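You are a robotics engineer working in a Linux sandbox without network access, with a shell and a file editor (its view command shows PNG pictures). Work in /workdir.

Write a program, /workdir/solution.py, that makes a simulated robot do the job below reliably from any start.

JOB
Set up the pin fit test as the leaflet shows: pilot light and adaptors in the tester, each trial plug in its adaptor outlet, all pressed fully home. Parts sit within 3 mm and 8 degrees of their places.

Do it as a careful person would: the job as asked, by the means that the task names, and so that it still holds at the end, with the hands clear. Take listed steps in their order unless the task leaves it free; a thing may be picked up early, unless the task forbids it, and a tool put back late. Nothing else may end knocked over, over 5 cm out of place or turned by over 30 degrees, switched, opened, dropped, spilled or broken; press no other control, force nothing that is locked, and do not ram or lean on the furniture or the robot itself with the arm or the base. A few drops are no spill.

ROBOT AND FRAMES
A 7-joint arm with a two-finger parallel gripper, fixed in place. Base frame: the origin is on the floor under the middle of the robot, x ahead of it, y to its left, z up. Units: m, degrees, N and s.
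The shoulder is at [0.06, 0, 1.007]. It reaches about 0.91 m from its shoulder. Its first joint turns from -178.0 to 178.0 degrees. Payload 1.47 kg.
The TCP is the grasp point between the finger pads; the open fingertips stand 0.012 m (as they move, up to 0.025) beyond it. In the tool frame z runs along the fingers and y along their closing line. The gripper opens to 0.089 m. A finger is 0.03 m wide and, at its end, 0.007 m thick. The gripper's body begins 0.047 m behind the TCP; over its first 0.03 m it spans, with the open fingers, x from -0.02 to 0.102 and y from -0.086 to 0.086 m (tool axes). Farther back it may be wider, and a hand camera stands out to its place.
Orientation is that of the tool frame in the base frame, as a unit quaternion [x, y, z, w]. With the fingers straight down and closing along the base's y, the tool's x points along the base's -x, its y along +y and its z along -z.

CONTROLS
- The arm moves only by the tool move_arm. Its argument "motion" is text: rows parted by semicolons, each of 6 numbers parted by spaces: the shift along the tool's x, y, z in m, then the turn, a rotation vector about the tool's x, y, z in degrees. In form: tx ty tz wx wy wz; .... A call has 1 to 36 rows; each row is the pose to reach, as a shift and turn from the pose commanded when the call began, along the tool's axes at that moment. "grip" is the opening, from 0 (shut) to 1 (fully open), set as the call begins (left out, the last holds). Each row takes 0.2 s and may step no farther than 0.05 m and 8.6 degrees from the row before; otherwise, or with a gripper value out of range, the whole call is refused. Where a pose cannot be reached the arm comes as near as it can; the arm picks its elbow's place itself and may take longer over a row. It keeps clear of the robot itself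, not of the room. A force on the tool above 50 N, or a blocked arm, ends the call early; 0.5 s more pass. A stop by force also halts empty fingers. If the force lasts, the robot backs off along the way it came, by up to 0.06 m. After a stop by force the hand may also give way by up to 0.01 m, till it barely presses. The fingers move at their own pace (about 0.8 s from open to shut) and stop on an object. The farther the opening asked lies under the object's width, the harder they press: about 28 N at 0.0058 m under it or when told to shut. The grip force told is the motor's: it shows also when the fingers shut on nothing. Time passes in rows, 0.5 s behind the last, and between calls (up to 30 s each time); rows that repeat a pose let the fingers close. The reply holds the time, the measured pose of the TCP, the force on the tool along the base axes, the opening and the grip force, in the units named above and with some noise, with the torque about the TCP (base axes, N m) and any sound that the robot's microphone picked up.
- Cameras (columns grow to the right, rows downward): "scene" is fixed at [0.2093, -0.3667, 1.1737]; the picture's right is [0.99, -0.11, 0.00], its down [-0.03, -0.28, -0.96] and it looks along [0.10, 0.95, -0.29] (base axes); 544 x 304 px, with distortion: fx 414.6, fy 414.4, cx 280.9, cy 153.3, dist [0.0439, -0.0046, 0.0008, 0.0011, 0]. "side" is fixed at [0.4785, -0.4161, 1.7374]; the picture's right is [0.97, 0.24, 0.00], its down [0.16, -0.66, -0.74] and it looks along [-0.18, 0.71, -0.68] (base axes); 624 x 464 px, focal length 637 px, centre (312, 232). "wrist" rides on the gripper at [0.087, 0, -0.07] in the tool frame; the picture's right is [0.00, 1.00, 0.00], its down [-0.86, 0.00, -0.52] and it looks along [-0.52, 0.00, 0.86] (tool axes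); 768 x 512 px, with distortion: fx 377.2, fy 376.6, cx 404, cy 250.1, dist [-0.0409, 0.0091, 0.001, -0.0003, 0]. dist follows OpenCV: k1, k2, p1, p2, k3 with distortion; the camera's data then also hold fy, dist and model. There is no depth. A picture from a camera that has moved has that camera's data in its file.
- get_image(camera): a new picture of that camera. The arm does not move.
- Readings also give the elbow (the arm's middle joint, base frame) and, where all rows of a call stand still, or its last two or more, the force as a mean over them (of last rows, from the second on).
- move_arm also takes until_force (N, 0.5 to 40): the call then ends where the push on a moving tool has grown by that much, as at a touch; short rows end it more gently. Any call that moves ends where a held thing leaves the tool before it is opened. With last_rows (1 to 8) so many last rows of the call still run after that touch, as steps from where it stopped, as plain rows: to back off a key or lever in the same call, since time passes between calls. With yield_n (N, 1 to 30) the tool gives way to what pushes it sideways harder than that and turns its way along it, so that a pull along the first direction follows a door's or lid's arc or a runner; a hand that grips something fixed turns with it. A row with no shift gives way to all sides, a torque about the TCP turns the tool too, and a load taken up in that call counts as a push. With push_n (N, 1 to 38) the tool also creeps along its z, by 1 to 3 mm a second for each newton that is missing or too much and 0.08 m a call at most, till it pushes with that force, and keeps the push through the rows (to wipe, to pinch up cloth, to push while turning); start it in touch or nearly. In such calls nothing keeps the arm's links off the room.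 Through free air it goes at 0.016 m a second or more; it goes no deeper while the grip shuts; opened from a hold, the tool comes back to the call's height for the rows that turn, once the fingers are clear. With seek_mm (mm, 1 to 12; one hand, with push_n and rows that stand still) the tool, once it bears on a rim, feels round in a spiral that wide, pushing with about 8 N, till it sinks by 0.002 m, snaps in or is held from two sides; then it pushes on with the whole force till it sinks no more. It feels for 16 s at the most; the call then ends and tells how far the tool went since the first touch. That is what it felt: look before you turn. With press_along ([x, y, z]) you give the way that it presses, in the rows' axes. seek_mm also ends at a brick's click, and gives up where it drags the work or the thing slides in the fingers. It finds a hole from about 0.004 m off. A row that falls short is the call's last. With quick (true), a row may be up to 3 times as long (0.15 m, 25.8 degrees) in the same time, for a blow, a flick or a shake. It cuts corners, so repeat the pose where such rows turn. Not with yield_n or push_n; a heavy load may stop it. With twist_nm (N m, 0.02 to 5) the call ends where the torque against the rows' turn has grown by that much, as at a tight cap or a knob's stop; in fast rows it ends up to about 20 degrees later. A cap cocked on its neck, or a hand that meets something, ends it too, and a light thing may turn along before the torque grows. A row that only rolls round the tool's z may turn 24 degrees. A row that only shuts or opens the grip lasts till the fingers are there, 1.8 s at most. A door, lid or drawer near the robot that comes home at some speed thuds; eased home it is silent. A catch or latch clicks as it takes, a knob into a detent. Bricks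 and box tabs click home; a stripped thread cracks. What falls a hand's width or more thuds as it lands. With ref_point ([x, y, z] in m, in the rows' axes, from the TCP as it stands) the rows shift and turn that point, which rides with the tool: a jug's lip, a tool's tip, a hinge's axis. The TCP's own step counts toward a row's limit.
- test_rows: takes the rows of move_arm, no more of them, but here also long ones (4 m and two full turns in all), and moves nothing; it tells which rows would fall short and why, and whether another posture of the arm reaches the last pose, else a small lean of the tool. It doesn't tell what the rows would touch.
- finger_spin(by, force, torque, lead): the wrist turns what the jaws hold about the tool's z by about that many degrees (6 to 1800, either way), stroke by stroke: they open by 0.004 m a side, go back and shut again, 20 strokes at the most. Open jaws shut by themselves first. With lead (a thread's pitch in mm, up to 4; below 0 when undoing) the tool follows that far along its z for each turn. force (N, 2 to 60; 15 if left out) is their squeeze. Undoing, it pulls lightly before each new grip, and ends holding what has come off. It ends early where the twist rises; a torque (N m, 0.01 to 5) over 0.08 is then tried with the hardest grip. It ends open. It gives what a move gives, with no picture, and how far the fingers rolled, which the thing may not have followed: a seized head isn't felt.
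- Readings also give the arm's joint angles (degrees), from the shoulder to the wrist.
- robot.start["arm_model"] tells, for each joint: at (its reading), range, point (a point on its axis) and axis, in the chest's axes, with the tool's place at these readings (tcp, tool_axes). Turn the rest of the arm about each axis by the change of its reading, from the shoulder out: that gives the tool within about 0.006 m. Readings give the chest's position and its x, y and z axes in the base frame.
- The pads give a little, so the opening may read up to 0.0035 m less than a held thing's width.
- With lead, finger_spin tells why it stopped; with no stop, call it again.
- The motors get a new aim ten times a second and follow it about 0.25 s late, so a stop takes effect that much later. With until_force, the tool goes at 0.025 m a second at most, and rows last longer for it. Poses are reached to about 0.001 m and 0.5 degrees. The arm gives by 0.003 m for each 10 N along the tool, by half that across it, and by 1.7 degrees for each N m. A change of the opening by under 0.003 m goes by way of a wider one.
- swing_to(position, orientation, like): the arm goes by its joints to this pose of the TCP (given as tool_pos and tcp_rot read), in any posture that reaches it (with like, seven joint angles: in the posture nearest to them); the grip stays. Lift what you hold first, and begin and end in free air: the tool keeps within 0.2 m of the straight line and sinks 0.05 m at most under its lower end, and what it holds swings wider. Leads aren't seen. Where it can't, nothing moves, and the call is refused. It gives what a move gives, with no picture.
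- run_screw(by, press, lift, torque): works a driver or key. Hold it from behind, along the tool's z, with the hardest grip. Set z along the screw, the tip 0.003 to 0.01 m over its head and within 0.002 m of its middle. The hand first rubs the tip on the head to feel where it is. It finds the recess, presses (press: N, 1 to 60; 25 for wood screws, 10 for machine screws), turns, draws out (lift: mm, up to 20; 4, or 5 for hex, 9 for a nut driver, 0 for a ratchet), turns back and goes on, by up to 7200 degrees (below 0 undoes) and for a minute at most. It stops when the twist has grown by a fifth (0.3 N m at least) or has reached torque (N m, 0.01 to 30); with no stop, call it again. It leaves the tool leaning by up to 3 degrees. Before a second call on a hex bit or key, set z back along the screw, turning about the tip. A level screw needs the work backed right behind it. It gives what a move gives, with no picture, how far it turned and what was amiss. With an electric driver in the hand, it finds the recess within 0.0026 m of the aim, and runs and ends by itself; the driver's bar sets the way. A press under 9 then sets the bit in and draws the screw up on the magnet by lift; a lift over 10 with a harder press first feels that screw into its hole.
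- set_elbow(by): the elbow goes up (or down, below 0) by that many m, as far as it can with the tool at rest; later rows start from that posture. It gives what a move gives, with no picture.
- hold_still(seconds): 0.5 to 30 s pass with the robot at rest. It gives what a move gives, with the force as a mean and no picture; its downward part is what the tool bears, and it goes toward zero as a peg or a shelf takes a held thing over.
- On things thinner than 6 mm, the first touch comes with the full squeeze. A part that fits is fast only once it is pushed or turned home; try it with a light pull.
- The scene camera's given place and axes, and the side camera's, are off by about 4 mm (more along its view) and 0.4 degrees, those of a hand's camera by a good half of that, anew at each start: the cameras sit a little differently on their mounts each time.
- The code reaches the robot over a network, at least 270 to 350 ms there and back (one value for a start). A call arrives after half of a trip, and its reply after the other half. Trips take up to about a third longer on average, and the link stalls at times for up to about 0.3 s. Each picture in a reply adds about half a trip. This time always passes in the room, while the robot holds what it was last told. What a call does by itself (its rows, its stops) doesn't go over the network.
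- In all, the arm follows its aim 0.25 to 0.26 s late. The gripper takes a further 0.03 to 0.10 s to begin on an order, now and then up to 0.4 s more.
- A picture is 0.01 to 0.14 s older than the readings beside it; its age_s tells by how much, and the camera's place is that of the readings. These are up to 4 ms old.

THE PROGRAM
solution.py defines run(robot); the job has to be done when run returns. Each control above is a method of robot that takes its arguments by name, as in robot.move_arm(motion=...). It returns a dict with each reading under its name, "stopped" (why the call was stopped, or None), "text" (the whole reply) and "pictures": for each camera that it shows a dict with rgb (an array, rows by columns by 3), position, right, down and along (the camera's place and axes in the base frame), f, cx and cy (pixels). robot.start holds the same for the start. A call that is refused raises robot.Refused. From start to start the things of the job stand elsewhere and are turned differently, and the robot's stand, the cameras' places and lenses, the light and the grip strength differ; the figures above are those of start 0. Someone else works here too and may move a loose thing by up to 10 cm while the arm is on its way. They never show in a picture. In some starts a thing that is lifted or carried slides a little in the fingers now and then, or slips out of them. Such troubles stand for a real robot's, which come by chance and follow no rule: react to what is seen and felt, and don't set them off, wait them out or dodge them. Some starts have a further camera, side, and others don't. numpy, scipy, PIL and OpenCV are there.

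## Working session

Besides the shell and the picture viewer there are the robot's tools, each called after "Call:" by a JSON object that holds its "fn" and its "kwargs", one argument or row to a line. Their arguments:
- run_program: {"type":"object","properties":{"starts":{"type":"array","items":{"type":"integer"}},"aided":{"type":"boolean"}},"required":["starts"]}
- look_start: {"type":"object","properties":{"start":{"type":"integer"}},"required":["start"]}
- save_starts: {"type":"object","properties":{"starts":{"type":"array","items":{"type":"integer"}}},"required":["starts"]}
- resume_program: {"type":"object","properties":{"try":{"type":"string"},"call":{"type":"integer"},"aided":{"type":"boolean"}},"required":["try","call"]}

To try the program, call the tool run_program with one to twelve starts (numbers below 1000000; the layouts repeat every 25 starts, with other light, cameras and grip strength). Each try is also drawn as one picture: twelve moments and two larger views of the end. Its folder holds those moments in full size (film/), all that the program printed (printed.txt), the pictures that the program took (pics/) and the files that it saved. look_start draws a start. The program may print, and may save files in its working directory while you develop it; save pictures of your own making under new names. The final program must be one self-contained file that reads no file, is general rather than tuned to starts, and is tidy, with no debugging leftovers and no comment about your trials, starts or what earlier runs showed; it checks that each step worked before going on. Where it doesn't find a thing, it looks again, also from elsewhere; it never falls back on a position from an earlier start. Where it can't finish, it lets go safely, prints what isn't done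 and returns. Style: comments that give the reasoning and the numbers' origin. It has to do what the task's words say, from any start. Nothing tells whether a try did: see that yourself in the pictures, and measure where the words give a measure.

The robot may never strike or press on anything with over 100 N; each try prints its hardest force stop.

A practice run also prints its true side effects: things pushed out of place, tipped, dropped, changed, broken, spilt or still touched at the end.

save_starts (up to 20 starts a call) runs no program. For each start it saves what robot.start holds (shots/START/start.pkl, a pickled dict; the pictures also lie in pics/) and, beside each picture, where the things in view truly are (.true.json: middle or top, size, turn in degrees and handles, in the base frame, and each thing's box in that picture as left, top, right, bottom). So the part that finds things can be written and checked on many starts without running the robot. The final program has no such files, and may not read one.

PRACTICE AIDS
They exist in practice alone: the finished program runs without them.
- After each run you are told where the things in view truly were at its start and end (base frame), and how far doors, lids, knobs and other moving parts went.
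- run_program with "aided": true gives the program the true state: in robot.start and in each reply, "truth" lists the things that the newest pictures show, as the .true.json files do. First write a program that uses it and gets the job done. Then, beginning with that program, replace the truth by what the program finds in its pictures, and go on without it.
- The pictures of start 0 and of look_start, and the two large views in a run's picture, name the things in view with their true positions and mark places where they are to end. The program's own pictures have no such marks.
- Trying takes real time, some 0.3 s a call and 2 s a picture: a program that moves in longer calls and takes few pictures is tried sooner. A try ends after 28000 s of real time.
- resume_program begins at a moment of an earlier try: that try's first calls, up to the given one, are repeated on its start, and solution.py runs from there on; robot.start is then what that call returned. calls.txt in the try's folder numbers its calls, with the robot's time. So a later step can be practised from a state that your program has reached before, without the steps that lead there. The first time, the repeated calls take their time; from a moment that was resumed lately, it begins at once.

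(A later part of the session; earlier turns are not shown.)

Call:
{"fn": "run_program", "kwargs": {
  "starts": [2001,2004,2010,2013,2014,2015,2016,2017,2018,2019]
}}

```text
start 2001: the program ran to its end; ended at 2438 s after 1476 calls; force stops 0; side effects: trial plug green on the floor; picture: runs/020_start2001/film.png
truly, at the start (base frame, m): orange pilot light middle [0.742, 0.008, 0.764], turned 92.0 degrees; white twin adaptor middle [0.454, 0.226, 0.777], turned 121.0 degrees; black twin adaptor middle [0.7, 0.14, 0.785], turned -89.0 degrees; blue trial plug middle [0.329, 0.427, 0.779], turned 138.0 degrees; green trial plug middle [0.493, 0.122, 0.764], turned -55.0 degrees; yellow trial plug middle [0.556, 0.149, 0.77], turned 148.0 degrees; red trial plug middle [0.466, 0.462, 0.77], turned 131.0 degrees
truly, at the end (base frame, m): orange pilot light middle [0.589, 0.249, 0.807], turned -46.0 degrees; white twin adaptor middle [0.554, 0.308, 0.804], turned -45.0 degrees; black twin adaptor middle [0.647, 0.215, 0.804], turned -45.0 degrees; blue trial plug middle [0.566, 0.32, 0.839], turned -45.0 degrees; green trial plug middle [0.369, 0.036, 0.008], turned 130.0 degrees; yellow trial plug middle [0.542, 0.296, 0.839], turned 135.0 degrees; red trial plug middle [0.635, 0.203, 0.839], turned -45.0 degrees; pin fit test work board middle [0.566, 0.227, 0.765], turned -45.0 degrees; pin fit tester middle [0.6, 0.261, 0.78], turned -45.0 degrees; pin fit test leaflet middle [0.738, 0.339, 0.883], turned -45.0 degrees; pink plug pack middle [0.256, 0.454, 0.759], turned -45.0 degrees; blue fuse pack middle [0.305, 0.504, 0.759], turned -45.0 degrees
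truly, parts that move: white sample box inner wall turns from 90 (shut) to 0 (open) degrees: 0 at the start, 0 to 0 on the way, 0 at the end; white sample box wall top turns from 90 (shut) to 0 (open) degrees: -0 at the start, -0 to -0 on the way, -0 at the end; white sample box left front ear turns from 90 (shut) to 0 (open) degrees: -0 at the start, -0 to -0 on the way, -0 at the end; white sample box front wall turns from 90 (shut) to 0 (open) degrees: -0 at the start, -0 to -0 on the way, -0 at the end; white sample box left side turns from 90 (shut) to 0 (open) degrees: -0 at the start, -0 to -0 on the way, -0 at the end; white sample box right front ear turns from 90 (shut) to 0 (open) degrees: -0 at the start, -0 to -0 on the way, -0 at the end; red wire root turns from -90 (shut) to 90 (open) degrees: -0 at the start, -0 to -0 on the way, -0 at the end
the pilot light did not go in
the pilot light did not go in
the pilot light did not go in
looking round for the pilot light
the green plug may have been moved
looking round for the green plug
looking everywhere for the green plug
looking everywhere for the green plug
looking round for the green plug
looking everywhere for the green plug
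looking everywhere for the green plug
looking round for the green plug
looking everywhere for the green plug
looking everywhere for the green plug
looking round for the green plug
looking everywhere for the green plug
looking everywhere for the green plug
looking round for the green plug
looking everywhere for the green plug
looking everywhere for the green plug
not done: green plug not pressed home

start 2004: the program ran to its end; ended at 1294 s after 836 calls; force stops 0; side effects: none; picture: runs/020_start2004/film.png
truly, at the start (base frame, m): orange pilot light middle [0.252, 0.513, 0.774], turned -97.0 degrees; white twin adaptor middle [0.397, 0.48, 0.778], turned 53.0 degrees; black twin adaptor middle [0.61, 0.188, 0.77], turned -16.0 degrees; blue trial plug middle [0.307, 0.586, 0.791], turned -67.0 degrees; green trial plug middle [0.722, 0.251, 0.779], turned -39.0 degrees; yellow trial plug middle [0.592, 0.322, 0.776], turned 101.0 degrees; red trial plug middle [0.382, 0.406, 0.77], turned 130.0 degrees; pink plug pack middle [0.185, 0.666, 0.759], turned -45.0 degrees
truly, at the end (base frame, m): orange pilot light middle [0.518, 0.461, 0.807], turned -46.0 degrees; white twin adaptor middle [0.483, 0.52, 0.804], turned -45.0 degrees; black twin adaptor middle [0.576, 0.427, 0.804], turned -45.0 degrees; blue trial plug middle [0.495, 0.532, 0.839], turned 136.0 degrees; green trial plug middle [0.588, 0.438, 0.839], turned 135.0 degrees; yellow trial plug middle [0.471, 0.508, 0.839], turned -45.0 degrees; red trial plug middle [0.564, 0.415, 0.839], turned 134.0 degrees; pin fit test work board middle [0.495, 0.439, 0.765], turned -45.0 degrees; pin fit tester middle [0.529, 0.473, 0.78], turned -45.0 degrees; pin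 fit test leaflet middle [0.667, 0.551, 0.883], turned -45.0 degrees; pink plug pack middle [0.185, 0.666, 0.759], turned -45.0 degrees; blue fuse pack middle [0.234, 0.716, 0.759], turned -45.0 degrees
truly, parts that move: white sample box inner wall turns from 90 (shut) to 0 (open) degrees: 0 at the start, 0 to 0 on the way, 0 at the end; white sample box wall top turns from 90 (shut) to 0 (open) degrees: -0 at the start, -0 to -0 on the way, -0 at the end; white sample box left front ear turns from 90 (shut) to 0 (open) degrees: -0 at the start, -0 to -0 on the way, -0 at the end; white sample box front wall turns from 90 (shut) to 0 (open) degrees: -0 at the start, -0 to -0 on the way, -0 at the end; white sample box right front ear turns from 90 (shut) to 0 (open) degrees: -0 at the start, -0 to -0 on the way, -0 at the end; white sample box left side turns from 90 (shut) to 0 (open) degrees: -0 at the start, -0 to -0 on the way, -0 at the end; terminal screw turns from 720 (shut) to 0 (open) degrees: 720 at the start, 720 to 720 on the way, 720 at the end
all seven parts are pressed home

start 2010: the program ran to its end; ended at 1355 s after 894 calls; force stops 0; side effects: none; picture: runs/020_start2010/film.png
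truly, at the start (base frame, m): orange pilot light middle [0.334, 0.352, 0.774], turned 17.0 degrees; white twin adaptor middle [0.14, 0.669, 0.768], turned -74.0 degrees; black twin adaptor middle [0.552, 0.342, 0.786], turned -51.0 degrees; blue trial plug middle [0.213, 0.692, 0.779], turned -37.0 degrees; green trial plug middle [0.604, 0.293, 0.779], turned 128.0 degrees; yellow trial plug middle [0.518, 0.404, 0.776], turned 168.0 degrees; red trial plug middle [0.218, 0.632, 0.77], turned -90.0 degrees; pin fit test work board middle [0.389, 0.474, 0.765], turned -45.0 degrees; pin fit tester middle [0.423, 0.508, 0.78], turned -45.0 degrees; pin fit test leaflet middle [0.561, 0.587, 0.883], turned -45.0 degrees
truly, at the end (base frame, m): orange pilot light middle [0.412, 0.497, 0.807], turned -45.0 degrees; white twin adaptor middle [0.377, 0.556, 0.804], turned -45.0 degrees; black twin adaptor middle [0.47, 0.462, 0.804], turned -45.0 degrees; blue trial plug middle [0.389, 0.568, 0.839], turned -45.0 degrees; green trial plug middle [0.482, 0.474, 0.839], turned -45.0 degrees; yellow trial plug middle [0.365, 0.543, 0.839], turned -45.0 degrees; red trial plug middle [0.458, 0.45, 0.839], turned 135.0 degrees; pin fit tester middle [0.423, 0.508, 0.78], turned -45.0 degrees; pin fit test work board middle [0.389, 0.474, 0.765], turned -45.0 degrees; pin fit test leaflet middle [0.561, 0.587, 0.883], turned -45.0 degrees
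truly, parts that move: white sample box inner wall turns from 90 (shut) to 0 (open) degrees: 0 at the start, 0 to 0 on the way, 0 at the end; white sample box wall top turns from 90 (shut) to 0 (open) degrees: -0 at the start, -0 to -0 on the way, -0 at the end; white sample box left front ear turns from 90 (shut) to 0 (open) degrees: -0 at the start, -0 to -0 on the way, -0 at the end; white sample box front wall turns from 90 (shut) to 0 (open) degrees: -0 at the start, -0 to -0 on the way, -0 at the end; white sample box right front ear turns from 90 (shut) to 0 (open) degrees: -0 at the start, -0 to -0 on the way, -0 at the end; white sample box left side turns from 90 (shut) to 0 (open) degrees: -0 at the start, -0 to -0 on the way, -0 at the end
all seven parts are pressed home

start 2013: the program ran to its end; ended at 1391 s after 894 calls; force stops 0; side effects: none; picture: runs/020_start2013/film.png
truly, at the start (base frame, m): orange pilot light middle [0.096, 0.532, 0.764], turned -57.0 degrees; white twin adaptor middle [0.342, 0.378, 0.786], turned 149.0 degrees; black twin adaptor middle [0.524, 0.317, 0.785], turned -95.0 degrees; blue trial plug middle [0.249, 0.603, 0.77], turned -31.0 degrees; green trial plug middle [0.348, 0.305, 0.77], turned 86.0 degrees; yellow trial plug middle [0.394, 0.225, 0.764], turned 125.0 degrees; red trial plug middle [0.16, 0.567, 0.762], turned -147.0 degrees; pin fit tester middle [0.423, 0.437, 0.78], turned -45.0 degrees; pin fit test work board middle [0.389, 0.403, 0.765], turned -45.0 degrees; pin fit test leaflet middle [0.561, 0.516, 0.883], turned -45.0 degrees
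truly, at the end (base frame, m): orange pilot light middle [0.412, 0.426, 0.807], turned 135.0 degrees; white twin adaptor middle [0.377, 0.485, 0.804], turned -45.0 degrees; black twin adaptor middle [0.47, 0.392, 0.804], turned -45.0 degrees; blue trial plug middle [0.389, 0.497, 0.839], turned 135.0 degrees; green trial plug middle [0.482, 0.403, 0.839], turned 135.0 degrees; yellow trial plug middle [0.365, 0.473, 0.839], turned -45.0 degrees; red trial plug middle [0.458, 0.379, 0.839], turned 134.0 degrees; pin fit tester middle [0.423, 0.437, 0.78], turned -45.0 degrees; pin fit test work board middle [0.389, 0.403, 0.765], turned -45.0 degrees; pin fit test leaflet middle [0.561, 0.516, 0.883], turned -45.0 degrees
truly, parts that move: white sample box inner wall turns from 90 (shut) to 0 (open) degrees: 0 at the start, 0 to 0 on the way, 0 at the end; white sample box wall top turns from 90 (shut) to 0 (open) degrees: -0 at the start, -0 to -0 on the way, -0 at the end; white sample box left front ear turns from 90 (shut) to 0 (open) degrees: -0 at the start, -0 to -0 on the way, -0 at the end; white sample box front wall turns from 90 (shut) to 0 (open) degrees: -0 at the start, -0 to -0 on the way, -0 at the end; white sample box right front ear turns from 90 (shut) to 0 (open) degrees: -0 at the start, -0 to -0 on the way, -0 at the end; white sample box left side turns from 90 (shut) to 0 (open) degrees: -0 at the start, -0 to -0 on the way, -0 at the end; red wire root turns from -90 (shut) to 90 (open) degrees: -0 at the start, -0 to -0 on the way, -0 at the end; red wire turns from -90 (shut) to 90 (open) degrees: -0 at the start, -0 to -0 on the way, -0 at the end
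the yellow plug may have been moved
all seven parts are pressed home

start 2014: the program ran to its end; ended at 1810 s after 1162 calls; force stops 0; side effects: none; picture: runs/020_start2014/film.png
truly, at the start (base frame, m): orange pilot light middle [0.38, 0.447, 0.786], turned -179.0 degrees; white twin adaptor middle [0.268, 0.686, 0.766], turned -25.0 degrees; black twin adaptor middle [0.65, 0.326, 0.784], turned -11.0 degrees; blue trial plug middle [0.355, 0.491, 0.77], turned 141.0 degrees; green trial plug middle [0.489, 0.406, 0.77], turned 46.0 degrees; yellow trial plug middle [0.599, 0.431, 0.77], turned -71.0 degrees; red trial plug middle [0.261, 0.513, 0.765], turned -135.0 degrees; pin fit test work board middle [0.459, 0.474, 0.765], turned -45.0 degrees; pin fit tester middle [0.493, 0.508, 0.78], turned -45.0 degrees; pin fit test leaflet middle [0.648, 0.571, 0.883], turned -45.0 degrees
truly, at the end (base frame, m): orange pilot light middle [0.482, 0.497, 0.807], turned 136.0 degrees; white twin adaptor middle [0.448, 0.556, 0.804], turned -45.0 degrees; black twin adaptor middle [0.541, 0.462, 0.804], turned -45.0 degrees; blue trial plug middle [0.46, 0.568, 0.839], turned -45.0 degrees; green trial plug middle [0.553, 0.474, 0.839], turned 135.0 degrees; yellow trial plug middle [0.435, 0.543, 0.839], turned 135.0 degrees; red trial plug middle [0.529, 0.45, 0.839], turned 135.0 degrees; pin fit tester middle [0.493, 0.508, 0.78], turned -45.0 degrees; pin fit test work board middle [0.46, 0.474, 0.765], turned -45.0 degrees; pin fit test leaflet middle [0.648, 0.571, 0.883], turned -45.0 degrees
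truly, parts that move: white sample box inner wall turns from 90 (shut) to 0 (open) degrees: 0 at the start, 0 to 0 on the way, 0 at the end; white sample box wall top turns from 90 (shut) to 0 (open) degrees: -0 at the start, -0 to -0 on the way, -0 at the end; white sample box left front ear turns from 90 (shut) to 0 (open) degrees: -0 at the start, -0 to -0 on the way, -0 at the end; white sample box front wall turns from 90 (shut) to 0 (open) degrees: -0 at the start, -0 to -0 on the way, -0 at the end; white sample box right front ear turns from 90 (shut) to 0 (open) degrees: -0 at the start, -0 to -0 on the way, -0 at the end; white sample box left side turns from 90 (shut) to 0 (open) degrees: -0 at the start, -0 to -0 on the way, -0 at the end
the pilot light did not go in
looking round for the black adaptor
all seven parts are pressed home

start 2015: the program ran to its end; ended at 1484 s after 952 calls; force stops 0; side effects: none; picture: runs/020_start2015/film.png
truly, at the start (base frame, m): orange pilot light middle [0.434, 0.301, 0.786], turned -121.0 degrees; white twin adaptor middle [0.21, 0.575, 0.766], turned -107.0 degrees; black twin adaptor middle [0.628, 0.188, 0.77], turned 19.0 degrees; blue trial plug middle [0.365, 0.389, 0.77], turned -118.0 degrees; green trial plug middle [0.403, 0.349, 0.781], turned 135.0 degrees; yellow trial plug middle [0.387, 0.265, 0.77], turned -116.0 degrees; red trial plug middle [0.346, 0.496, 0.77], turned -57.0 degrees; pink plug pack middle [0.114, 0.595, 0.759], turned -45.0 degrees; blue fuse pack middle [0.164, 0.645, 0.759], turned -45.0 degrees; white sample box left front ear middle [0.011, 0.666, 0.751], turned to -0.0 degrees (shut 90.0, open 0.0); white sample box inner wall middle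 [0.11, 0.698, 0.751], turned to 0.0 degrees (shut 90.0, open 0.0); yellow clip pack middle [0.213, 0.694, 0.759], turned -45.0 degrees; white sample box wall top middle [0.093, 0.716, 0.751], turned to -0.0 degrees (shut 90.0, open 0.0); pin fit test work board middle [0.424, 0.368, 0.765], turned -45.0 degrees
truly, at the end (base frame, m): orange pilot light middle [0.447, 0.391, 0.807], turned -46.0 degrees; white twin adaptor middle [0.413, 0.45, 0.804], turned -45.0 degrees; black twin adaptor middle [0.506, 0.356, 0.804], turned -45.0 degrees; blue trial plug middle [0.424, 0.461, 0.839], turned 135.0 degrees; green trial plug middle [0.518, 0.368, 0.839], turned 134.0 degrees; yellow trial plug middle [0.4, 0.437, 0.839], turned 135.0 degrees; red trial plug middle [0.493, 0.344, 0.839], turned 135.0 degrees; pin fit tester middle [0.458, 0.402, 0.78], turned -45.0 degrees; pin fit test work board middle [0.424, 0.368, 0.765], turned -45.0 degrees; pin fit test leaflet middle [0.597, 0.481, 0.883], turned -45.0 degrees
truly, parts that move: white sample box left front ear turns from 90 (shut) to 0 (open) degrees: -0 at the start, -0 to -0 on the way, -0 at the end; white sample box inner wall turns from 90 (shut) to 0 (open) degrees: 0 at the start, 0 to 0 on the way, 0 at the end; white sample box wall top turns from 90 (shut) to 0 (open) degrees: -0 at the start, -0 to -0 on the way, -0 at the end; white sample box front wall turns from 90 (shut) to 0 (open) degrees: -0 at the start, -0 to -0 on the way, -0 at the end; white sample box right front ear turns from 90 (shut) to 0 (open) degrees: -0 at the start, -0 to -0 on the way, -0 at the end; white sample box left side turns from 90 (shut) to 0 (open) degrees: -0 at the start, -0 to -0 on the way, -0 at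 the end; red wire root turns from -90 (shut) to 90 (open) degrees: -0 at the start, -0 to -0 on the way, -0 at the end; red wire turns from -90 (shut) to 90 (open) degrees: -0 at the start, -0 to -0 on the way, -0 at the end
moving the green plug out of the way
the green plug may have been moved
all seven parts are pressed home

start 2016: the program ran to its end; ended at 1463 s after 968 calls; force stops 0; side effects: none; picture: runs/020_start2016/film.png
truly, at the start (base frame, m): orange pilot light middle [0.285, 0.644, 0.786], turned -99.0 degrees; white twin adaptor middle [0.337, 0.429, 0.78], turned -35.0 degrees; black twin adaptor middle [0.657, 0.258, 0.771], turned 148.0 degrees; blue trial plug middle [0.373, 0.333, 0.779], turned 119.0 degrees; green trial plug middle [0.281, 0.422, 0.779], turned 37.0 degrees; yellow trial plug middle [0.511, 0.322, 0.77], turned -113.0 degrees; red trial plug middle [0.155, 0.542, 0.779], turned 137.0 degrees; pin fit test work board middle [0.424, 0.439, 0.765], turned -45.0 degrees; pin fit tester middle [0.458, 0.473, 0.78], turned -45.0 degrees
truly, at the end (base frame, m): orange pilot light middle [0.447, 0.462, 0.807], turned 136.0 degrees; white twin adaptor middle [0.412, 0.52, 0.804], turned -45.0 degrees; black twin adaptor middle [0.506, 0.427, 0.804], turned -45.0 degrees; blue trial plug middle [0.424, 0.532, 0.839], turned -45.0 degrees; green trial plug middle [0.518, 0.439, 0.839], turned -45.0 degrees; yellow trial plug middle [0.4, 0.508, 0.839], turned 135.0 degrees; red trial plug middle [0.493, 0.415, 0.839], turned -45.0 degrees; pin fit tester middle [0.458, 0.473, 0.78], turned -45.0 degrees; pin fit test work board middle [0.424, 0.439, 0.765], turned -45.0 degrees;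 pin fit test leaflet middle [0.597, 0.552, 0.883], turned -45.0 degrees
truly, parts that move: white sample box inner wall turns from 90 (shut) to 0 (open) degrees: 0 at the start, 0 to 0 on the way, 0 at the end; white sample box wall top turns from 90 (shut) to 0 (open) degrees: -0 at the start, -0 to -0 on the way, -0 at the end; white sample box left front ear turns from 90 (shut) to 0 (open) degrees: -0 at the start, -0 to -0 on the way, -0 at the end; white sample box front wall turns from 90 (shut) to 0 (open) degrees: -0 at the start, -0 to -0 on the way, -0 at the end; white sample box right front ear turns from 90 (shut) to 0 (open) degrees: -0 at the start, -0 to -0 on the way, -0 at the end; white sample box left side turns from 90 (shut) to 0 (open) degrees: -0 at the start, -0 to -0 on the way, -0 at the end; red wire root turns from -90 (shut) to 90 (open) degrees: -0 at the start, -0 to -0 on the way, -0 at the end
all seven parts are pressed home

start 2017: the program ran to its end; ended at 1287 s after 822 calls; force stops 0; side effects: none; picture: runs/020_start2017/film.png
truly, at the start (base frame, m): orange pilot light middle [0.498, 0.116, 0.774], turned -110.0 degrees; white twin adaptor middle [0.118, 0.575, 0.766], turned 1.0 degrees; black twin adaptor middle [0.266, 0.397, 0.775], turned 143.0 degrees; blue trial plug middle [0.247, 0.658, 0.779], turned -68.0 degrees; green trial plug middle [0.338, 0.296, 0.767], turned -71.0 degrees; yellow trial plug middle [0.382, 0.3, 0.77], turned -13.0 degrees; red trial plug middle [0.191, 0.439, 0.779], turned 172.0 degrees; pink plug pack middle [0.076, 0.634, 0.759], turned -45.0 degrees; blue fuse pack middle [0.128, 0.68, 0.759], turned -45.0 degrees
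truly, at the end (base frame, m): orange pilot light middle [0.412, 0.426, 0.807], turned -45.0 degrees; white twin adaptor middle [0.377, 0.485, 0.804], turned -45.0 degrees; black twin adaptor middle [0.47, 0.392, 0.804], turned -45.0 degrees; blue trial plug middle [0.389, 0.497, 0.839], turned -45.0 degrees; green trial plug middle [0.482, 0.403, 0.839], turned 135.0 degrees; yellow trial plug middle [0.365, 0.472, 0.839], turned 135.0 degrees; red trial plug middle [0.458, 0.379, 0.839], turned 135.0 degrees; pin fit tester middle [0.423, 0.437, 0.78], turned -45.0 degrees; pin fit test work board middle [0.389, 0.403, 0.765], turned -45.0 degrees; pin fit test leaflet middle [0.561, 0.516, 0.883], turned -45.0 degrees
truly, parts that move: white sample box inner wall turns from 90 (shut) to 0 (open) degrees: 0 at the start, 0 to 0 on the way, 0 at the end; white sample box wall top turns from 90 (shut) to 0 (open) degrees: -0 at the start, -0 to -0 on the way, -0 at the end; white sample box left front ear turns from 90 (shut) to 0 (open) degrees: -0 at the start, -0 to -0 on the way, -0 at the end; white sample box front wall turns from 90 (shut) to 0 (open) degrees: -0 at the start, -0 to -0 on the way, -0 at the end; white sample box right front ear turns from 90 (shut) to 0 (open) degrees: -0 at the start, -0 to -0 on the way, -0 at the end; white sample box left side turns from 90 (shut) to 0 (open) degrees: -0 at the start, -0 to -0 on the way, -0 at the end; red wire root turns from -90 (shut) to 90 (open) degrees: -0 at the start, -0 to -0 on the way, -0 at the end
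all seven parts are pressed home

start 2018: the program ran to its end; ended at 1820 s after 1151 calls; force stops 0; side effects: none; picture: runs/020_start2018/film.png
truly, at the start (base frame, m): orange pilot light middle [0.273, 0.5, 0.786], turned 84.0 degrees; white twin adaptor middle [0.153, 0.644, 0.77], turned -127.0 degrees; black twin adaptor middle [0.534, 0.349, 0.786], turned -49.0 degrees; blue trial plug middle [0.258, 0.594, 0.77], turned 48.0 degrees; green trial plug middle [0.586, 0.308, 0.77], turned -67.0 degrees; yellow trial plug middle [0.295, 0.442, 0.77], turned -16.0 degrees; red trial plug middle [0.347, 0.358, 0.766], turned 138.0 degrees
truly, at the end (base frame, m): orange pilot light middle [0.412, 0.497, 0.807], turned -45.0 degrees; white twin adaptor middle [0.377, 0.556, 0.804], turned -45.0 degrees; black twin adaptor middle [0.47, 0.462, 0.804], turned -45.0 degrees; blue trial plug middle [0.389, 0.567, 0.839], turned 135.0 degrees; green trial plug middle [0.482, 0.474, 0.839], turned 135.0 degrees; yellow trial plug middle [0.365, 0.543, 0.839], turned 136.0 degrees; red trial plug middle [0.458, 0.45, 0.839], turned 134.0 degrees; pin fit tester middle [0.423, 0.508, 0.78], turned -45.0 degrees; pin fit test work board middle [0.389, 0.474, 0.765], turned -45.0 degrees; pin fit test leaflet middle [0.561, 0.587, 0.883], turned -45.0 degrees
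truly, parts that move: white sample box inner wall turns from 90 (shut) to 0 (open) degrees: 0 at the start, 0 to 0 on the way, 0 at the end; white sample box wall top turns from 90 (shut) to 0 (open) degrees: -0 at the start, -0 to -0 on the way, -0 at the end; white sample box left front ear turns from 90 (shut) to 0 (open) degrees: -0 at the start, -0 to -0 on the way, -0 at the end; white sample box front wall turns from 90 (shut) to 0 (open) degrees: -0 at the start, -0 to -0 on the way, -0 at the end; white sample box right front ear turns from 90 (shut) to 0 (open) degrees: -0 at the start, -0 to -0 on the way, -0 at the end; white sample box left side turns from 90 (shut) to 0 (open) degrees: -0 at the start, -0 to -0 on the way, -0 at the end; red wire root turns from -90 (shut) to 90 (open) degrees: -0 at the start, -0 to -0 on the way, -0 at the end; red wire turns from -90 (shut) to 90 (open) degrees: -0 at the start, -0 to -0 on the way, -0 at the end
the white adaptor did not go in
the white adaptor did not go in
the white adaptor did not go in
the white adaptor did not go in
the red plug may have been moved
planning anew
the red plug may have been moved
planning anew
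all seven parts are pressed home

start 2019: the program ran to its end; ended at 1623 s after 1053 calls; force stops 0; side effects: none; picture: runs/020_start2019/film.png
truly, at the start (base frame, m): orange pilot light middle [0.334, 0.429, 0.786], turned 27.0 degrees; white twin adaptor middle [0.183, 0.588, 0.773], turned 46.0 degrees; black twin adaptor middle [0.605, 0.318, 0.785], turned -94.0 degrees; blue trial plug middle [0.399, 0.427, 0.77], turned 46.0 degrees; green trial plug middle [0.457, 0.337, 0.77], turned 177.0 degrees; yellow trial plug middle [0.675, 0.241, 0.779], turned -110.0 degrees; red trial plug middle [0.246, 0.44, 0.779], turned 92.0 degrees; pink plug pack middle [0.129, 0.614, 0.759], turned -12.0 degrees; blue fuse pack middle [0.199, 0.68, 0.759], turned -45.0 degrees
truly, at the end (base frame, m): orange pilot light middle [0.483, 0.426, 0.807], turned -44.0 degrees; white twin adaptor middle [0.448, 0.485, 0.804], turned -45.0 degrees; black twin adaptor middle [0.541, 0.391, 0.804], turned -45.0 degrees; blue trial plug middle [0.46, 0.497, 0.839], turned 135.0 degrees; green trial plug middle [0.553, 0.403, 0.839], turned 135.0 degrees; yellow trial plug middle [0.436, 0.472, 0.839], turned -45.0 degrees; red trial plug middle [0.529, 0.379, 0.839], turned 135.0 degrees; pin fit tester middle [0.494, 0.437, 0.78], turned -45.0 degrees; pin fit test work board middle [0.46, 0.403, 0.765], turned -45.0 degrees; pin fit test leaflet middle [0.632, 0.516, 0.883], turned -45.0 degrees
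truly, parts that move: white sample box inner wall turns from 90 (shut) to 0 (open) degrees: 0 at the start, 0 to 0 on the way, 0 at the end; white sample box wall top turns from 90 (shut) to 0 (open) degrees: -0 at the start, -0 to -0 on the way, -0 at the end; white sample box left front ear turns from 90 (shut) to 0 (open) degrees: -0 at the start, -0 to -0 on the way, -0 at the end; white sample box front wall turns from 90 (shut) to 0 (open) degrees: -0 at the start, -0 to -0 on the way, -0 at the end; white sample box right front ear turns from 90 (shut) to 0 (open) degrees: -0 at the start, -0 to -0 on the way, -0 at the end; white sample box left side turns from 90 (shut) to 0 (open) degrees: -0 at the start, -0 to -0 on the way, -0 at the end; red wire root turns from -90 (shut) to 90 (open) degrees: -0 at the start, -0 to -0 on the way, -0 at the end; red wire turns from -90 (shut) to 90 (open) degrees: -0 at the start, -0 to -0 on the way, -0 at the end
swing stopped: the held thing left the tool; the commanded pose is now the measured one
looking round for the white adaptor
the fingers did not get hold of the blue plug
looking round for the blue plug
all seven parts are pressed home
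```

```bash
cd /workdir && ls runs/020_start2001 runs/020_start2001/film && ls runs/020_start2001/pics | wc -l && head -c 1500 runs/020_start2001/calls.txt; wc -l src/*; cmp solution.py /tmp/final_a.py
```

```text
runs/020_start2001:
calls.txt
film
film.png
pics
printed.txt
solution.py

runs/020_start2001/film:
00_0s.png
01_51s.png
02_143s.png
03_240s.png
04_389s.png
05_619s.png
06_849s.png
07_1108s.png
08_1363s.png
09_1677s.png
10_2064s.png
11_2438s.png
426
1 1.0 s move_arm
2 5.4 s swing_to
3 7.0 s swing_to
4 8.9 s move_arm
5 9.2 s get_image
6 12.2 s swing_to
7 13.2 s move_arm
8 13.6 s get_image
9 16.7 s swing_to
10 17.8 s move_arm
11 18.1 s get_image
12 21.5 s swing_to
13 23.3 s move_arm
14 23.6 s get_image
15 26.9 s swing_to
16 28.0 s move_arm
17 28.4 s get_image
18 31.0 s swing_to
19 32.1 s move_arm
20 32.4 s get_image
21 35.5 s swing_to
22 36.6 s move_arm
23 37.0 s get_image
24 39.8 s swing_to
25 40.9 s move_arm
26 41.3 s get_image
27 44.1 s swing_to
28 45.2 s move_arm
29 45.6 s get_image
30 48.5 s swing_to
31 50.4 s swing_to
32 51.5 s move_arm
33 51.9 s get_image
34 56.4 s swing_to
35 57.5 s move_arm
36 57.9 s get_image
37 60.7 s swing_to
38 61.8 s move_arm
39 62.1 s get_image
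40 94.2 s swing_to
41 96.4 s swing_to
42 97.5 s move_arm
43 97.8 s get_image
44 99.6 s swing_to
45 104.2 s swing_to
46 105.5 s swing_to
47 106.7 s move_arm
48 107.0 s get_image
49 110.6 s swing_to
50 111.7 s move_arm
51 112.0 s get_image
52 134.5 s move_arm
53 137.1 s swing_to
54 138.2 s move_arm
55 138.5 s get_image
56 140.3 s move_arm
57 141.5 s swing_to
58 142.7 s swing_to
59 143.9 s swing_to
60 145.0 s swing_to
61 146.1 s swing_to
62 147.2 s swing_to
63 148.3 s swing_to
64 149.3 s swing_to
65 150.4 s swing_to
66 151.5 s swing_to
67 152.6 s swing_to
68 154.1 s move_arm
69 155.3 s move_arm
70 156.4 s swing_to
71 157.5 s swing_to
72 158.6 s swing_to
73 159.9 s swing_to
74 161.1 s swing_to
75 162.2 s swing_to
76 163.5 s swing_to
77 164.8 s swing_to
78   157 src/10_geometry.py
    81 src/20_kinematics.py
    61 src/25_kit.py
    58 src/30_view.py
   175 src/40_arm.py
   131 src/50_tester.py
   139 src/55_shapes.py
   316 src/60_parts.py
   104 src/70_eye.py
   258 src/75_plan.py
   309 src/80_scene.py
   367 src/90_job.py
  2156 total
```

View /workdir/runs/020_start2001/film.png

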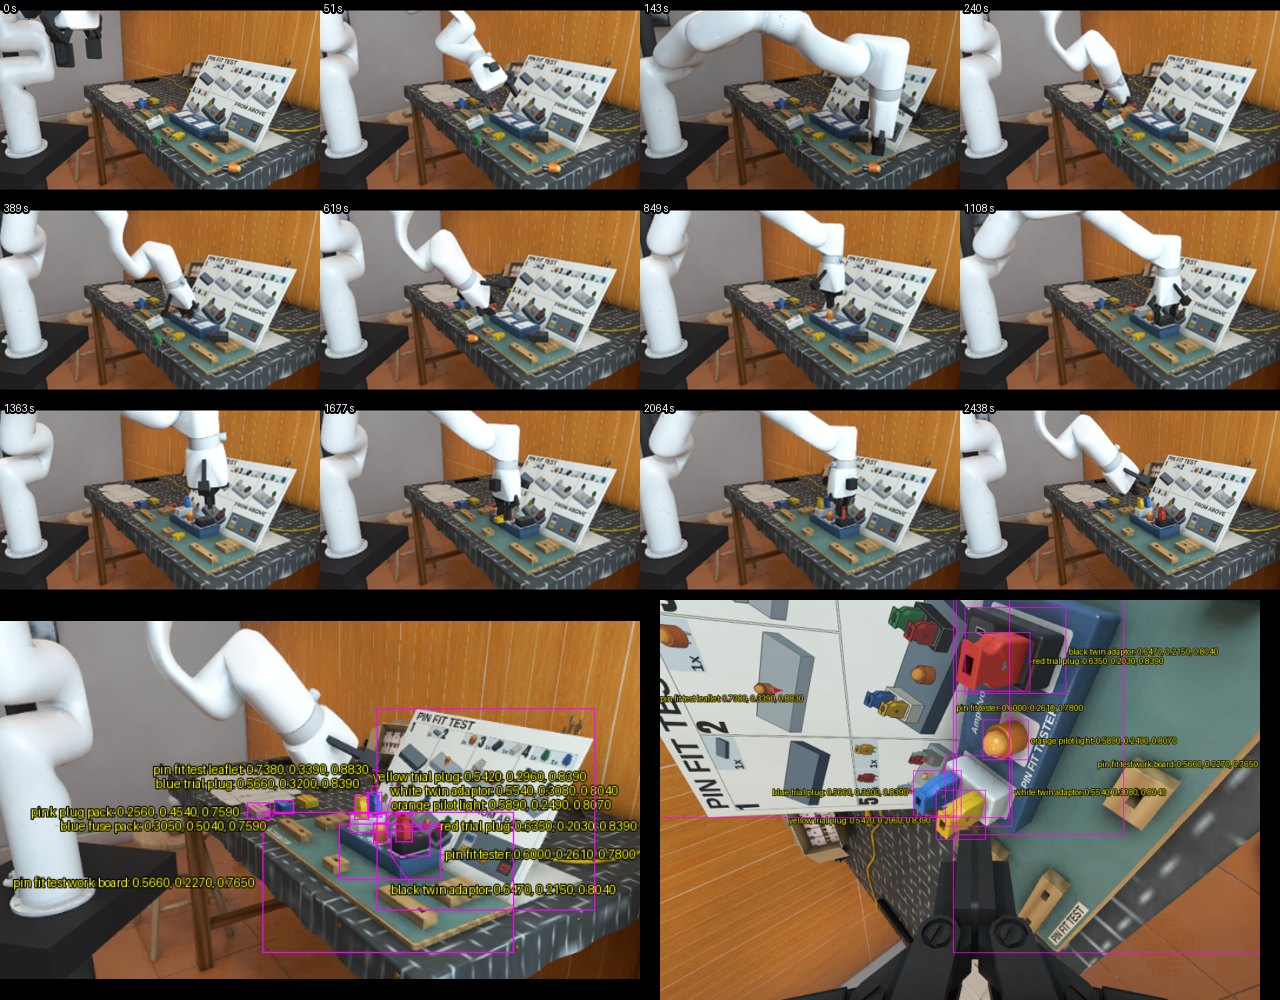

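```bash
cd /workdir && cat src/90_job.py
```

```text
# ---------------------------------------------------------------- the job

class Job(Scene):
    """Takes the parts to their outlets."""

    # The blades slide at 2 to 5 N; the last 4 mm take a firm thumb's push, and snap.
    SLIDING_PUSH, SEATING_PUSH, HARDEST_PUSH = 12, 30, 38

    def __init__(self, arm):
        super().__init__(arm)
        self.held, self.hold = None, None  # the part between the pads, and the tool in its frame

    def planner(self, part, bold=False, loose=None):
        return Planner(self.arm, part.shape, self.kit, self.fixed(), self.loose(part) if loose is None else loose, bold)

    def plan(self, part, goals, loose=None):
        return (self.planner(part, False, loose).plan(part.place, goals, part.shunned)
                or self.planner(part, True, loose).plan(part.place, goals, part.shunned))

    # ------------------------------------------------------------ taking and leaving

    def pick(self, part, stop):
        arm = self.arm
        arm.open_to(stop.opening)
        arm.travel(stop.above, stop.joints, hand(stop.opening), self.airspace())
        gone = self.missing([self.eye.snap()])
        if gone:
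            for other in set(gone) - {part}:
                self.locate(other)
            raise Trouble("planning anew")
        arm.zero_force()
        there = arm.creep(stop.out, 14 * MM) and arm.creep(stop.tool, 6 * MM)
        print("   pick at", ((arm.tool - stop.tool)[:3, 3] / MM).round(1), arm.force.round(1))  # DEBUG
        if there or distance(arm.tool, stop.tool) < 2 * MM:
            arm.open_to(0)
            arm.wait(2)
            print("   gap", round(arm.gap / MM, 1), "of", round(stop.width / MM, 1), arm.force.round(1))  # DEBUG
            if -4 * MM < arm.gap - stop.width < 2 * MM:  # the pads give by up to 3.5 mm
                self.held, self.hold = part, stop.hold
                part.put(None)
                if arm.creep(shifted(stop.tool, 0.018 * UP), 7 * MM, 12):
                    self.lift(stop)
                    return True
                arm.creep(stop.tool, 7 * MM, 15)
                part.put(stop.place)
        self.let_go(stop)
        return False

    def lift(self, stop):
        """Raise the held part over all loose ones; one from near the table's edge goes inward, lest it fall off."""
        arm, shape, stops = self.arm, self.held.shape, [stop.above]
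        middle = carry(inverse(self.kit) @ stop.place, shape.middle)
        inward = self.kit[:3, :3] @ (np.clip(middle, (-1, -0.11, -1), (0.21, 1, 1)) - middle)  # to 8 cm from the edges
        load = hand(stop.width) + shape.solid.at(inverse(stop.hold))
        for share, rise in itertools.product((1, 0.6) if np.linalg.norm(inward) > 0.015 else (), (0, 0.02, 0.045)):
            ends = shifted(arm.tool, share * inward + rise * UP), shifted(stop.above, share * inward)
            path = np.concatenate([np.linspace(arm.tool, ends[0], 12)[1:], np.linspace(*ends, 8)])
            joints, reached = arm.kin.follow(path, np.tile(arm.joints, (len(path), 1)))
            if (reached.all() and np.isfinite(arm.kin.strain(joints)).all()
                    and arm.room(joints, load, self.fixed() + self.loose()).min() > 4 * MM):
                print("   inward", (share * np.linalg.norm(inward) / MM).round(), rise)  # DEBUG
                stops = ends
                break
        if not all(arm.creep(end, 0.025, 8) for end in stops):
            raise Trouble(f"the {self.held.name} met something on its way up")

    def let_go(self, stop):
        """Open and come away from a part, the way the fingers slide off it."""
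        arm = self.arm
        arm.bear(0)
        arm.open_to(stop.opening)
        self.held = None
        moved = (arm.tool - stop.tool)[:3, 3] * [1, 1, 0]
        if arm.tool[2, 3] < stop.out[2, 3]:
            arm.creep(shifted(stop.out, moved), 10.5 * MM, 12)
        arm.creep(shifted(stop.above, moved), 0.03, 12)

    def check_hold(self):
        """The narrowest hold is 15.7 mm, across a plug."""
        if self.arm.gap < 0.01:
            raise Trouble(f"the {self.held.name} slipped")

    def carry_to(self, stop):
        shape = self.held.shape
        self.check_hold()
        self.arm.travel(stop.above, stop.joints, hand(stop.width) + shape.solid.at(inverse(stop.hold)), self.airspace(),
                        carry(inverse(stop.hold), shape.middle))
        self.check_hold()

    def insert(self, stop):
        """Bring the blades into their slots or hole and push them in lightly; tells whether they went in."""
        arm = self.arm
        rim = shifted(stop.place @ stop.hold, BLADE * MM * UP)
        entered = rim[2, 3] - 5 * MM  # well past the slots' chamfers
        arm.zero_force()
        if not arm.creep(shifted(rim, 2 * MM * UP), 10 * MM) and arm.tool[2, 3] > rim[2, 3] + 6 * MM:
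            return False
        arm.creep(pose(rim[:3, :3], np.r_[rim[:2, 3], entered]), 2 * MM)
        print("   touch", ((arm.tool - rim)[:3, 3] / MM).round(1), arm.force.round(1))  # DEBUG
        arm.bear(8, entered)
        if arm.tool[2, 3] > entered + MM:
            print("   borne", ((arm.tool - rim)[:3, 3] / MM).round(1), arm.force.round(1))  # DEBUG
            arm.bear(2)
            arm.push_down(10, 3, seek_mm=3)
            print("   sought", ((arm.tool - rim)[:3, 3] / MM).round(1), arm.force.round(1))  # DEBUG
            if arm.tool[2, 3] > entered + MM:
                return False
        arm.bear(self.SLIDING_PUSH if stop.kind == "outlet" else 4, stop.tool[2, 3] - MM * (stop.kind == "hole"))
        print("   in", ((arm.tool - rim)[:3, 3] / MM).round(1), arm.force.round(1))  # DEBUG
        return arm.tool[2, 3] < entered - MM

    def lay(self, stop):
        """Lower a part till it touches; tells whether that was at about the right height."""
        self.arm.zero_force()
        if self.arm.creep(shifted(stop.tool, 3 * MM * UP), 10 * MM):
            self.arm.creep(shifted(stop.tool, -5 * MM * UP), 1.5 * MM, 1.5)
        print("   laid", ((self.arm.tool - stop.tool)[:3, 3] / MM).round(1), self.arm.force.round(1))  # DEBUG
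        return self.arm.tool[2, 3] < stop.tool[2, 3] + 6 * MM

    def leave_at(self, kind, place, width):
        """Carry the held part over a place, see how it sits in the fingers, and leave it there; tells whether it could."""
        part = self.held
        for looks in range(4):
            place = self.nearest_goal(part, place) if kind == "outlet" else place
            stop = (self.planner(part).stop(kind, place, self.hold, width)
                    or self.planner(part, True).stop(kind, place, self.hold, width))
            if stop is None:
                raise NoWay("no room for the hand")
            # After a long carry it may have slid once more.
            near = distance(stop.above, self.arm.tool) < 0.02 and turn_between(stop.above, self.arm.tool) < 20
            self.carry_to(stop)
            if looks and near or looks == 3:
                break
            view = self.eye.snap()
            if kind == "outlet":
                self.follow_tester([view], part.shape.solid.at(view.tool @ inverse(self.hold)))
            self.hold = self.see_in_hand(part, self.hold, view)
        done = self.lay(stop) if kind == "ground" else self.insert(stop)
        self.check_hold()
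        if done:
            part.put(shifted(place, (self.arm.tool - place @ self.hold)[2, 3] * UP * (kind == "outlet")))
            self.let_go(stop)
        else:
            print(f"the {part.name} did not go in")
            self.arm.bear(0)
            self.arm.creep(shifted(self.arm.tool, 0.012 * UP), 7 * MM, 15)
            self.arm.creep(stop.above, 0.03, 15)
        return done

    def transfer(self, part, plan):
        """Take a part as planned and leave it at the plan's place, or failing that where it can be taken anew.

        Tells whether it is now in its outlet."""
        family, (take, leave, *_) = plan
        print("  plan", part.colour, leave.kind, round(take.width / MM), angle_between(take.tool[:3, 2], -UP).round(), angle_between(leave.tool[:3, 2], -UP).round(), (carry(inverse(self.kit), part.middle()) / MM).round())  # DEBUG
        try:
            taken = self.pick(part, take)
        except NoWay:
            taken = False
        if not taken:
            part.shunned += (family,)
            raise Trouble(f"the fingers did not get hold of the {part.name}")
        places = [(leave.kind, leave.place)] * (3 if leave.kind == "outlet" else 2)
        # Laying a part down forgives a wrong idea of the hold; only the pilot light, which rolls, is better off in a hole.
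        waysides = self.planner(part).waysides(take.place)[::-1 if part.shape is PILOT else 1]
        failures = 0
        for kind, place in places + waysides + [("ground", take.place)]:
            with contextlib.suppress(NoWay):
                if self.leave_at(kind, place, take.width):
                    part.shunned += (family,) * (place is not leave.place)
                    return kind == "outlet"
                failures += 1
            if failures == 5:
                break
        part.shunned += (family,)
        raise Trouble(f"no place to leave the {part.name}")

    def recover(self):
        """After any trouble: set down what is still held, and lift the hand over all loose parts."""
        arm = self.arm
        arm.bear(0)
        if self.held is not None:
            self.held.last, self.held = arm.tool[:3, 3], None
            arm.wait(3)
            if arm.gap > 2.5 * MM:
                self.set_down()
        lowest = hand(arm.gap).at(arm.tool).corners()[:, 2].min()
        lift = self.kit[2, 3] + CEILING * MM + 0.01 - lowest
        if lift > 0:
            arm.creep(shifted(arm.tool, lift * UP), 0.01, 12)

    def set_down(self):
        """Lower whatever hangs in the fingers onto the free strip of board in front of the tester, and open."""
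        arm = self.arm
        spots = carry(self.kit, np.array([(x, -85, BOARD_Z) for x in (-75, 75, -45, 45, -105, 105)]) * MM)
        spot = spots[np.argmax(np.minimum(self.loose().gap_to_points(spots), 0.05))]
        over = pose(arm.tool[:3, :3], np.r_[spot[:2], max(arm.tool[2, 3], spot[2] + 0.14)])
        joints, strain = arm.kin.solve(over)
        if np.isfinite(strain[0]):
            load = Boxes.spanning((-30, 30, -30, 30, 0, 70))  # any part, however it hangs
            with contextlib.suppress(NoWay):
                arm.travel(over, joints[0], hand(arm.gap) + load, self.airspace(), np.zeros(3))
        arm.zero_force()
        arm.creep(pose(arm.tool[:3, :3], np.r_[arm.tool[:2, 3], spot[2] + 0.01]), 4 * MM, 2)
        arm.bear(0)
        arm.open_to(arm.gap + 0.012)

    # ------------------------------------------------------------ with the shut fingertips

    def reach_over(self, points, obstacles):
        """Shut the fingers and bring them over the first point, turned so that they have most room at all of them.

        Returns the tool's pose at the first point, and over it."""
        turns = self.kit[:3, :3] @ leaning((10, 20), range(0, 360, 45), range(0, 360, 15))
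        tools = pose(turns[:, None], points - fingertip(0) * turns[:, None, :, 2])
        room = hand(0).clearance(shifted(tools, 1.5 * MM * UP), obstacles, 0.012).reshape(len(turns), -1).min(1)
        above = shifted(tools[:, 0], max(0.025, self.kit[2, 3] + CEILING * MM + 0.012 - points[0, 2]) * UP)
        joints, strain = self.arm.kin.solve(above)
        cost = (strain + angle_between(turns[:, :, 2], -UP) / 8 + np.where(room > MM, 1 - room / 0.012, np.inf)
                + np.abs(joints - self.arm.joints).max(1) / 300)
        best = cost.argmin()
        if np.isinf(cost[best]):
            raise Trouble("no room for the fingertips")
        self.arm.open_to(0)
        self.arm.travel(above[best], joints[best], hand(0), self.airspace())
        self.arm.zero_force()
        return tools[best, 0], above[best]

    def press(self, part):
        """Press a part home over its blades; tells whether its top came down to the height that it has when home."""
        arm, goal = self.arm, self.nearest_goal(part, part.place)
        home, above = self.reach_over(carry(goal, [[0, 0, part.shape.top]]), self.fixed(part) + self.loose(part))
        floor, seated = shifted(home, -4 * MM * UP), False
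        arm.creep(floor, 4.5 * MM)
        print("   press touch", ((arm.tool - home)[:3, 3] / MM).round(1), arm.force.round(1))  # DEBUG
        # A top that is more than 11 mm too high belongs to a part whose blades are not in their slots.
        if distance(arm.tool, home) < 11 * MM:
            arm.heard = ""
            arm.bear(self.SEATING_PUSH, floor[2, 3])
            print("   pressed", ((arm.tool - home)[:3, 3] / MM).round(1), arm.force.round(1), arm.heard)  # DEBUG
            if "snap" not in arm.heard and arm.tool[2, 3] > floor[2, 3] + MM:
                arm.push_down(self.HARDEST_PUSH, 10)
                print("   hardest", ((arm.tool - home)[:3, 3] / MM).round(1), arm.force.round(1), arm.heard, arm.reply["stopped"])  # DEBUG
            # Before it snaps a part stands 4.5 mm proud; the height is read to about 1.5 mm.
            seated = -2.5 * MM < arm.tool[2, 3] - home[2, 3] < (3.5 if "snap" in arm.heard else 2.4) * MM
        arm.bear(0)
        arm.creep(above, 0.015, 12)
        if seated:
            part.put(goal)
        return seated

    def drag(self, part):
        """Draw a part that lies in a corner into the open, with the fingertips on its top."""
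        skin = carry(inverse(self.kit) @ part.place, part.shape.skin)
        on_table = skin[:, 2].min() < (BOARD_Z - 4) * MM
        walls = ((RAISED + PACKS + (BOARD if on_table else Boxes())).at(self.kit) + self.leaflet + self.loose(part)
                 + bodies(other for other in self.parts if other.home))
        ways = np.arange(0, 56, 5)[:, None] * MM * (bearing(np.arange(0, 360, 10), np.array(0)) @ self.kit[:3, :3].T)[:, None]
        room = part.shape.solid.clearance(shifted(part.place, ways), walls, 0.025).reshape(ways.shape[:2])
        # It may slide along what it touches, but not into it, and stays 25 mm inside the edge of what it lies on.
        ground = (TABLE if on_table else BOARD).at(self.kit)
        inside = np.abs(carry(inverse(ground.frames[0]), part.middle() + ways.reshape(-1, 3))[:, :2]) - ground.halves[0, :2]
        inside = inside.max(1).reshape(room.shape)
        free = np.logical_and.accumulate((room > min(room[0, 0], 0) - 0.7 * MM) & (inside < max(inside[0, 0], -0.025) + MM), 1)
        gain = np.where(free, room - 0.08 * np.linalg.norm(ways, axis=2), -np.inf)
        gain[:, :3] = -np.inf
        if np.isinf(gain.max()):
            raise Trouble(f"no hold and no way out for the {part.name}")
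        way = ways.reshape(-1, 3)[gain.argmax()]
        print(f"drawing the {part.name} into the open")
        top = np.r_[part.middle()[:2], self.kit[2, 3] + skin[:, 2].max()]
        tool, above = self.reach_over(np.linspace(top, top + way, 6), self.fixed() + self.loose(part))
        if not self.arm.creep(shifted(tool, -6 * MM * UP), 3 * MM, 2):
            self.arm.bear(5)
            self.arm.shift(way, 2 * MM, push_n=5)
            self.arm.bear(0)
            part.put(shifted(part.place, way))
        self.arm.creep(shifted(above, (self.arm.tool - tool)[:3, 3] * [1, 1, 0]), 0.015, 12)

    # ------------------------------------------------------------ the steps

    def in_outlet(self, part):
        """A part that stands upright this low over its outlet has its blades in the slots."""
        if part.place is None or not (part.host is None or part.host.home):
            return False
        offset = inverse(self.nearest_goal(part, part.place)) @ part.place
        square = offset[2, 2] > 0.98 and (part.shape is PILOT or offset[0, 0] > 0.96)
        return square and np.linalg.norm(offset[:2, 3]) < 8 * MM and offset[2, 3] < 0.01

    def make_room(self, part):
        """Move aside the loose part that is in the way of the hand or of the part; if none is, the part itself."""
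        plan, blocker = self.plan(part, self.goals(part), Boxes()), part
        rivals = [other for other in self.others(part) if other.place is not None and not self.in_outlet(other)]
        if plan and rivals:
            needed = sum((hand(stop.opening).at(stop.tool) + part.shape.solid.at(stop.place) for stop in plan[1]), Boxes())
            blocker = min(rivals, key=lambda other: other.shape.solid.clearance(other.place, needed)[0])
            print(f"moving the {blocker.name} out of the way")
            if not self.locate(blocker):
                return
        plan = self.plan(blocker, [])
        if plan:
            self.transfer(blocker, plan)
        else:
            self.drag(blocker)

    def bring(self, part):
        """One move of the part towards its outlet; tells whether it is in it now."""
        for other in set(self.missing(self.recent)) - {part}:
            self.locate(other)
        covered = part.shape.solid.clearance(self.goals(part)[0], self.loose(part))[0] < 2 * MM
        plan = None if covered else self.plan(part, self.goals(part))
        if plan is None:
            self.make_room(part)
            return False
        return self.transfer(part, plan)

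    def plug_in(self, part):
        """Twenty rounds allow for two changes of hold and a good many mishaps."""
        for _ in range(20):
            try:
                self.recover()
                if not (self.locate(part) or self.locate(part)):
                    return
                if self.in_outlet(part):
                    self.see_tester()
                if (self.in_outlet(part) or self.bring(part)) and self.press(part):
                    part.home = True
                    if part.shape is ADAPTOR:
                        self.see_seated(part)
                    return
            except Trouble as trouble:
                print(trouble)
                if part.home:
                    return

    def doubtful(self):
        """The pilot light and plugs that two last pictures don't show at their places; the plugs vouch for the adaptors."""
        views = self.see_tester()
        scores = {part: self.presence(part, views) for part in self.parts if part.home and part.shape is not ADAPTOR}
        print("   final", [score and round(float(score), 2) for score in scores.values()])  # DEBUG
        return [part for part, score in scores.items() if score is not None and score < 0.2]

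    def do(self):
        self.take_stock(self.find_tester())
        for _ in range(2):
            for part in self.parts:
                if not part.home and (part.host is None or part.host.home):
                    print("==", part.name, self.arm.reply["time"])  # DEBUG
                    self.plug_in(part)
            self.recover()
            for part in self.doubtful():
                part.home = False
            if all(part.home for part in self.parts):
                return


def run(robot):
    job = Job(Arm(robot))
    try:
        job.do()
    except Trouble as trouble:
        print(trouble)
        if job.tester is not None:
            with contextlib.suppress(Trouble):
                job.recover()
    left = [part.name for part in job.parts if not part.home]
    print(f"not done: {', '.join(left)} not pressed home" if left else "all seven parts are pressed home")
```

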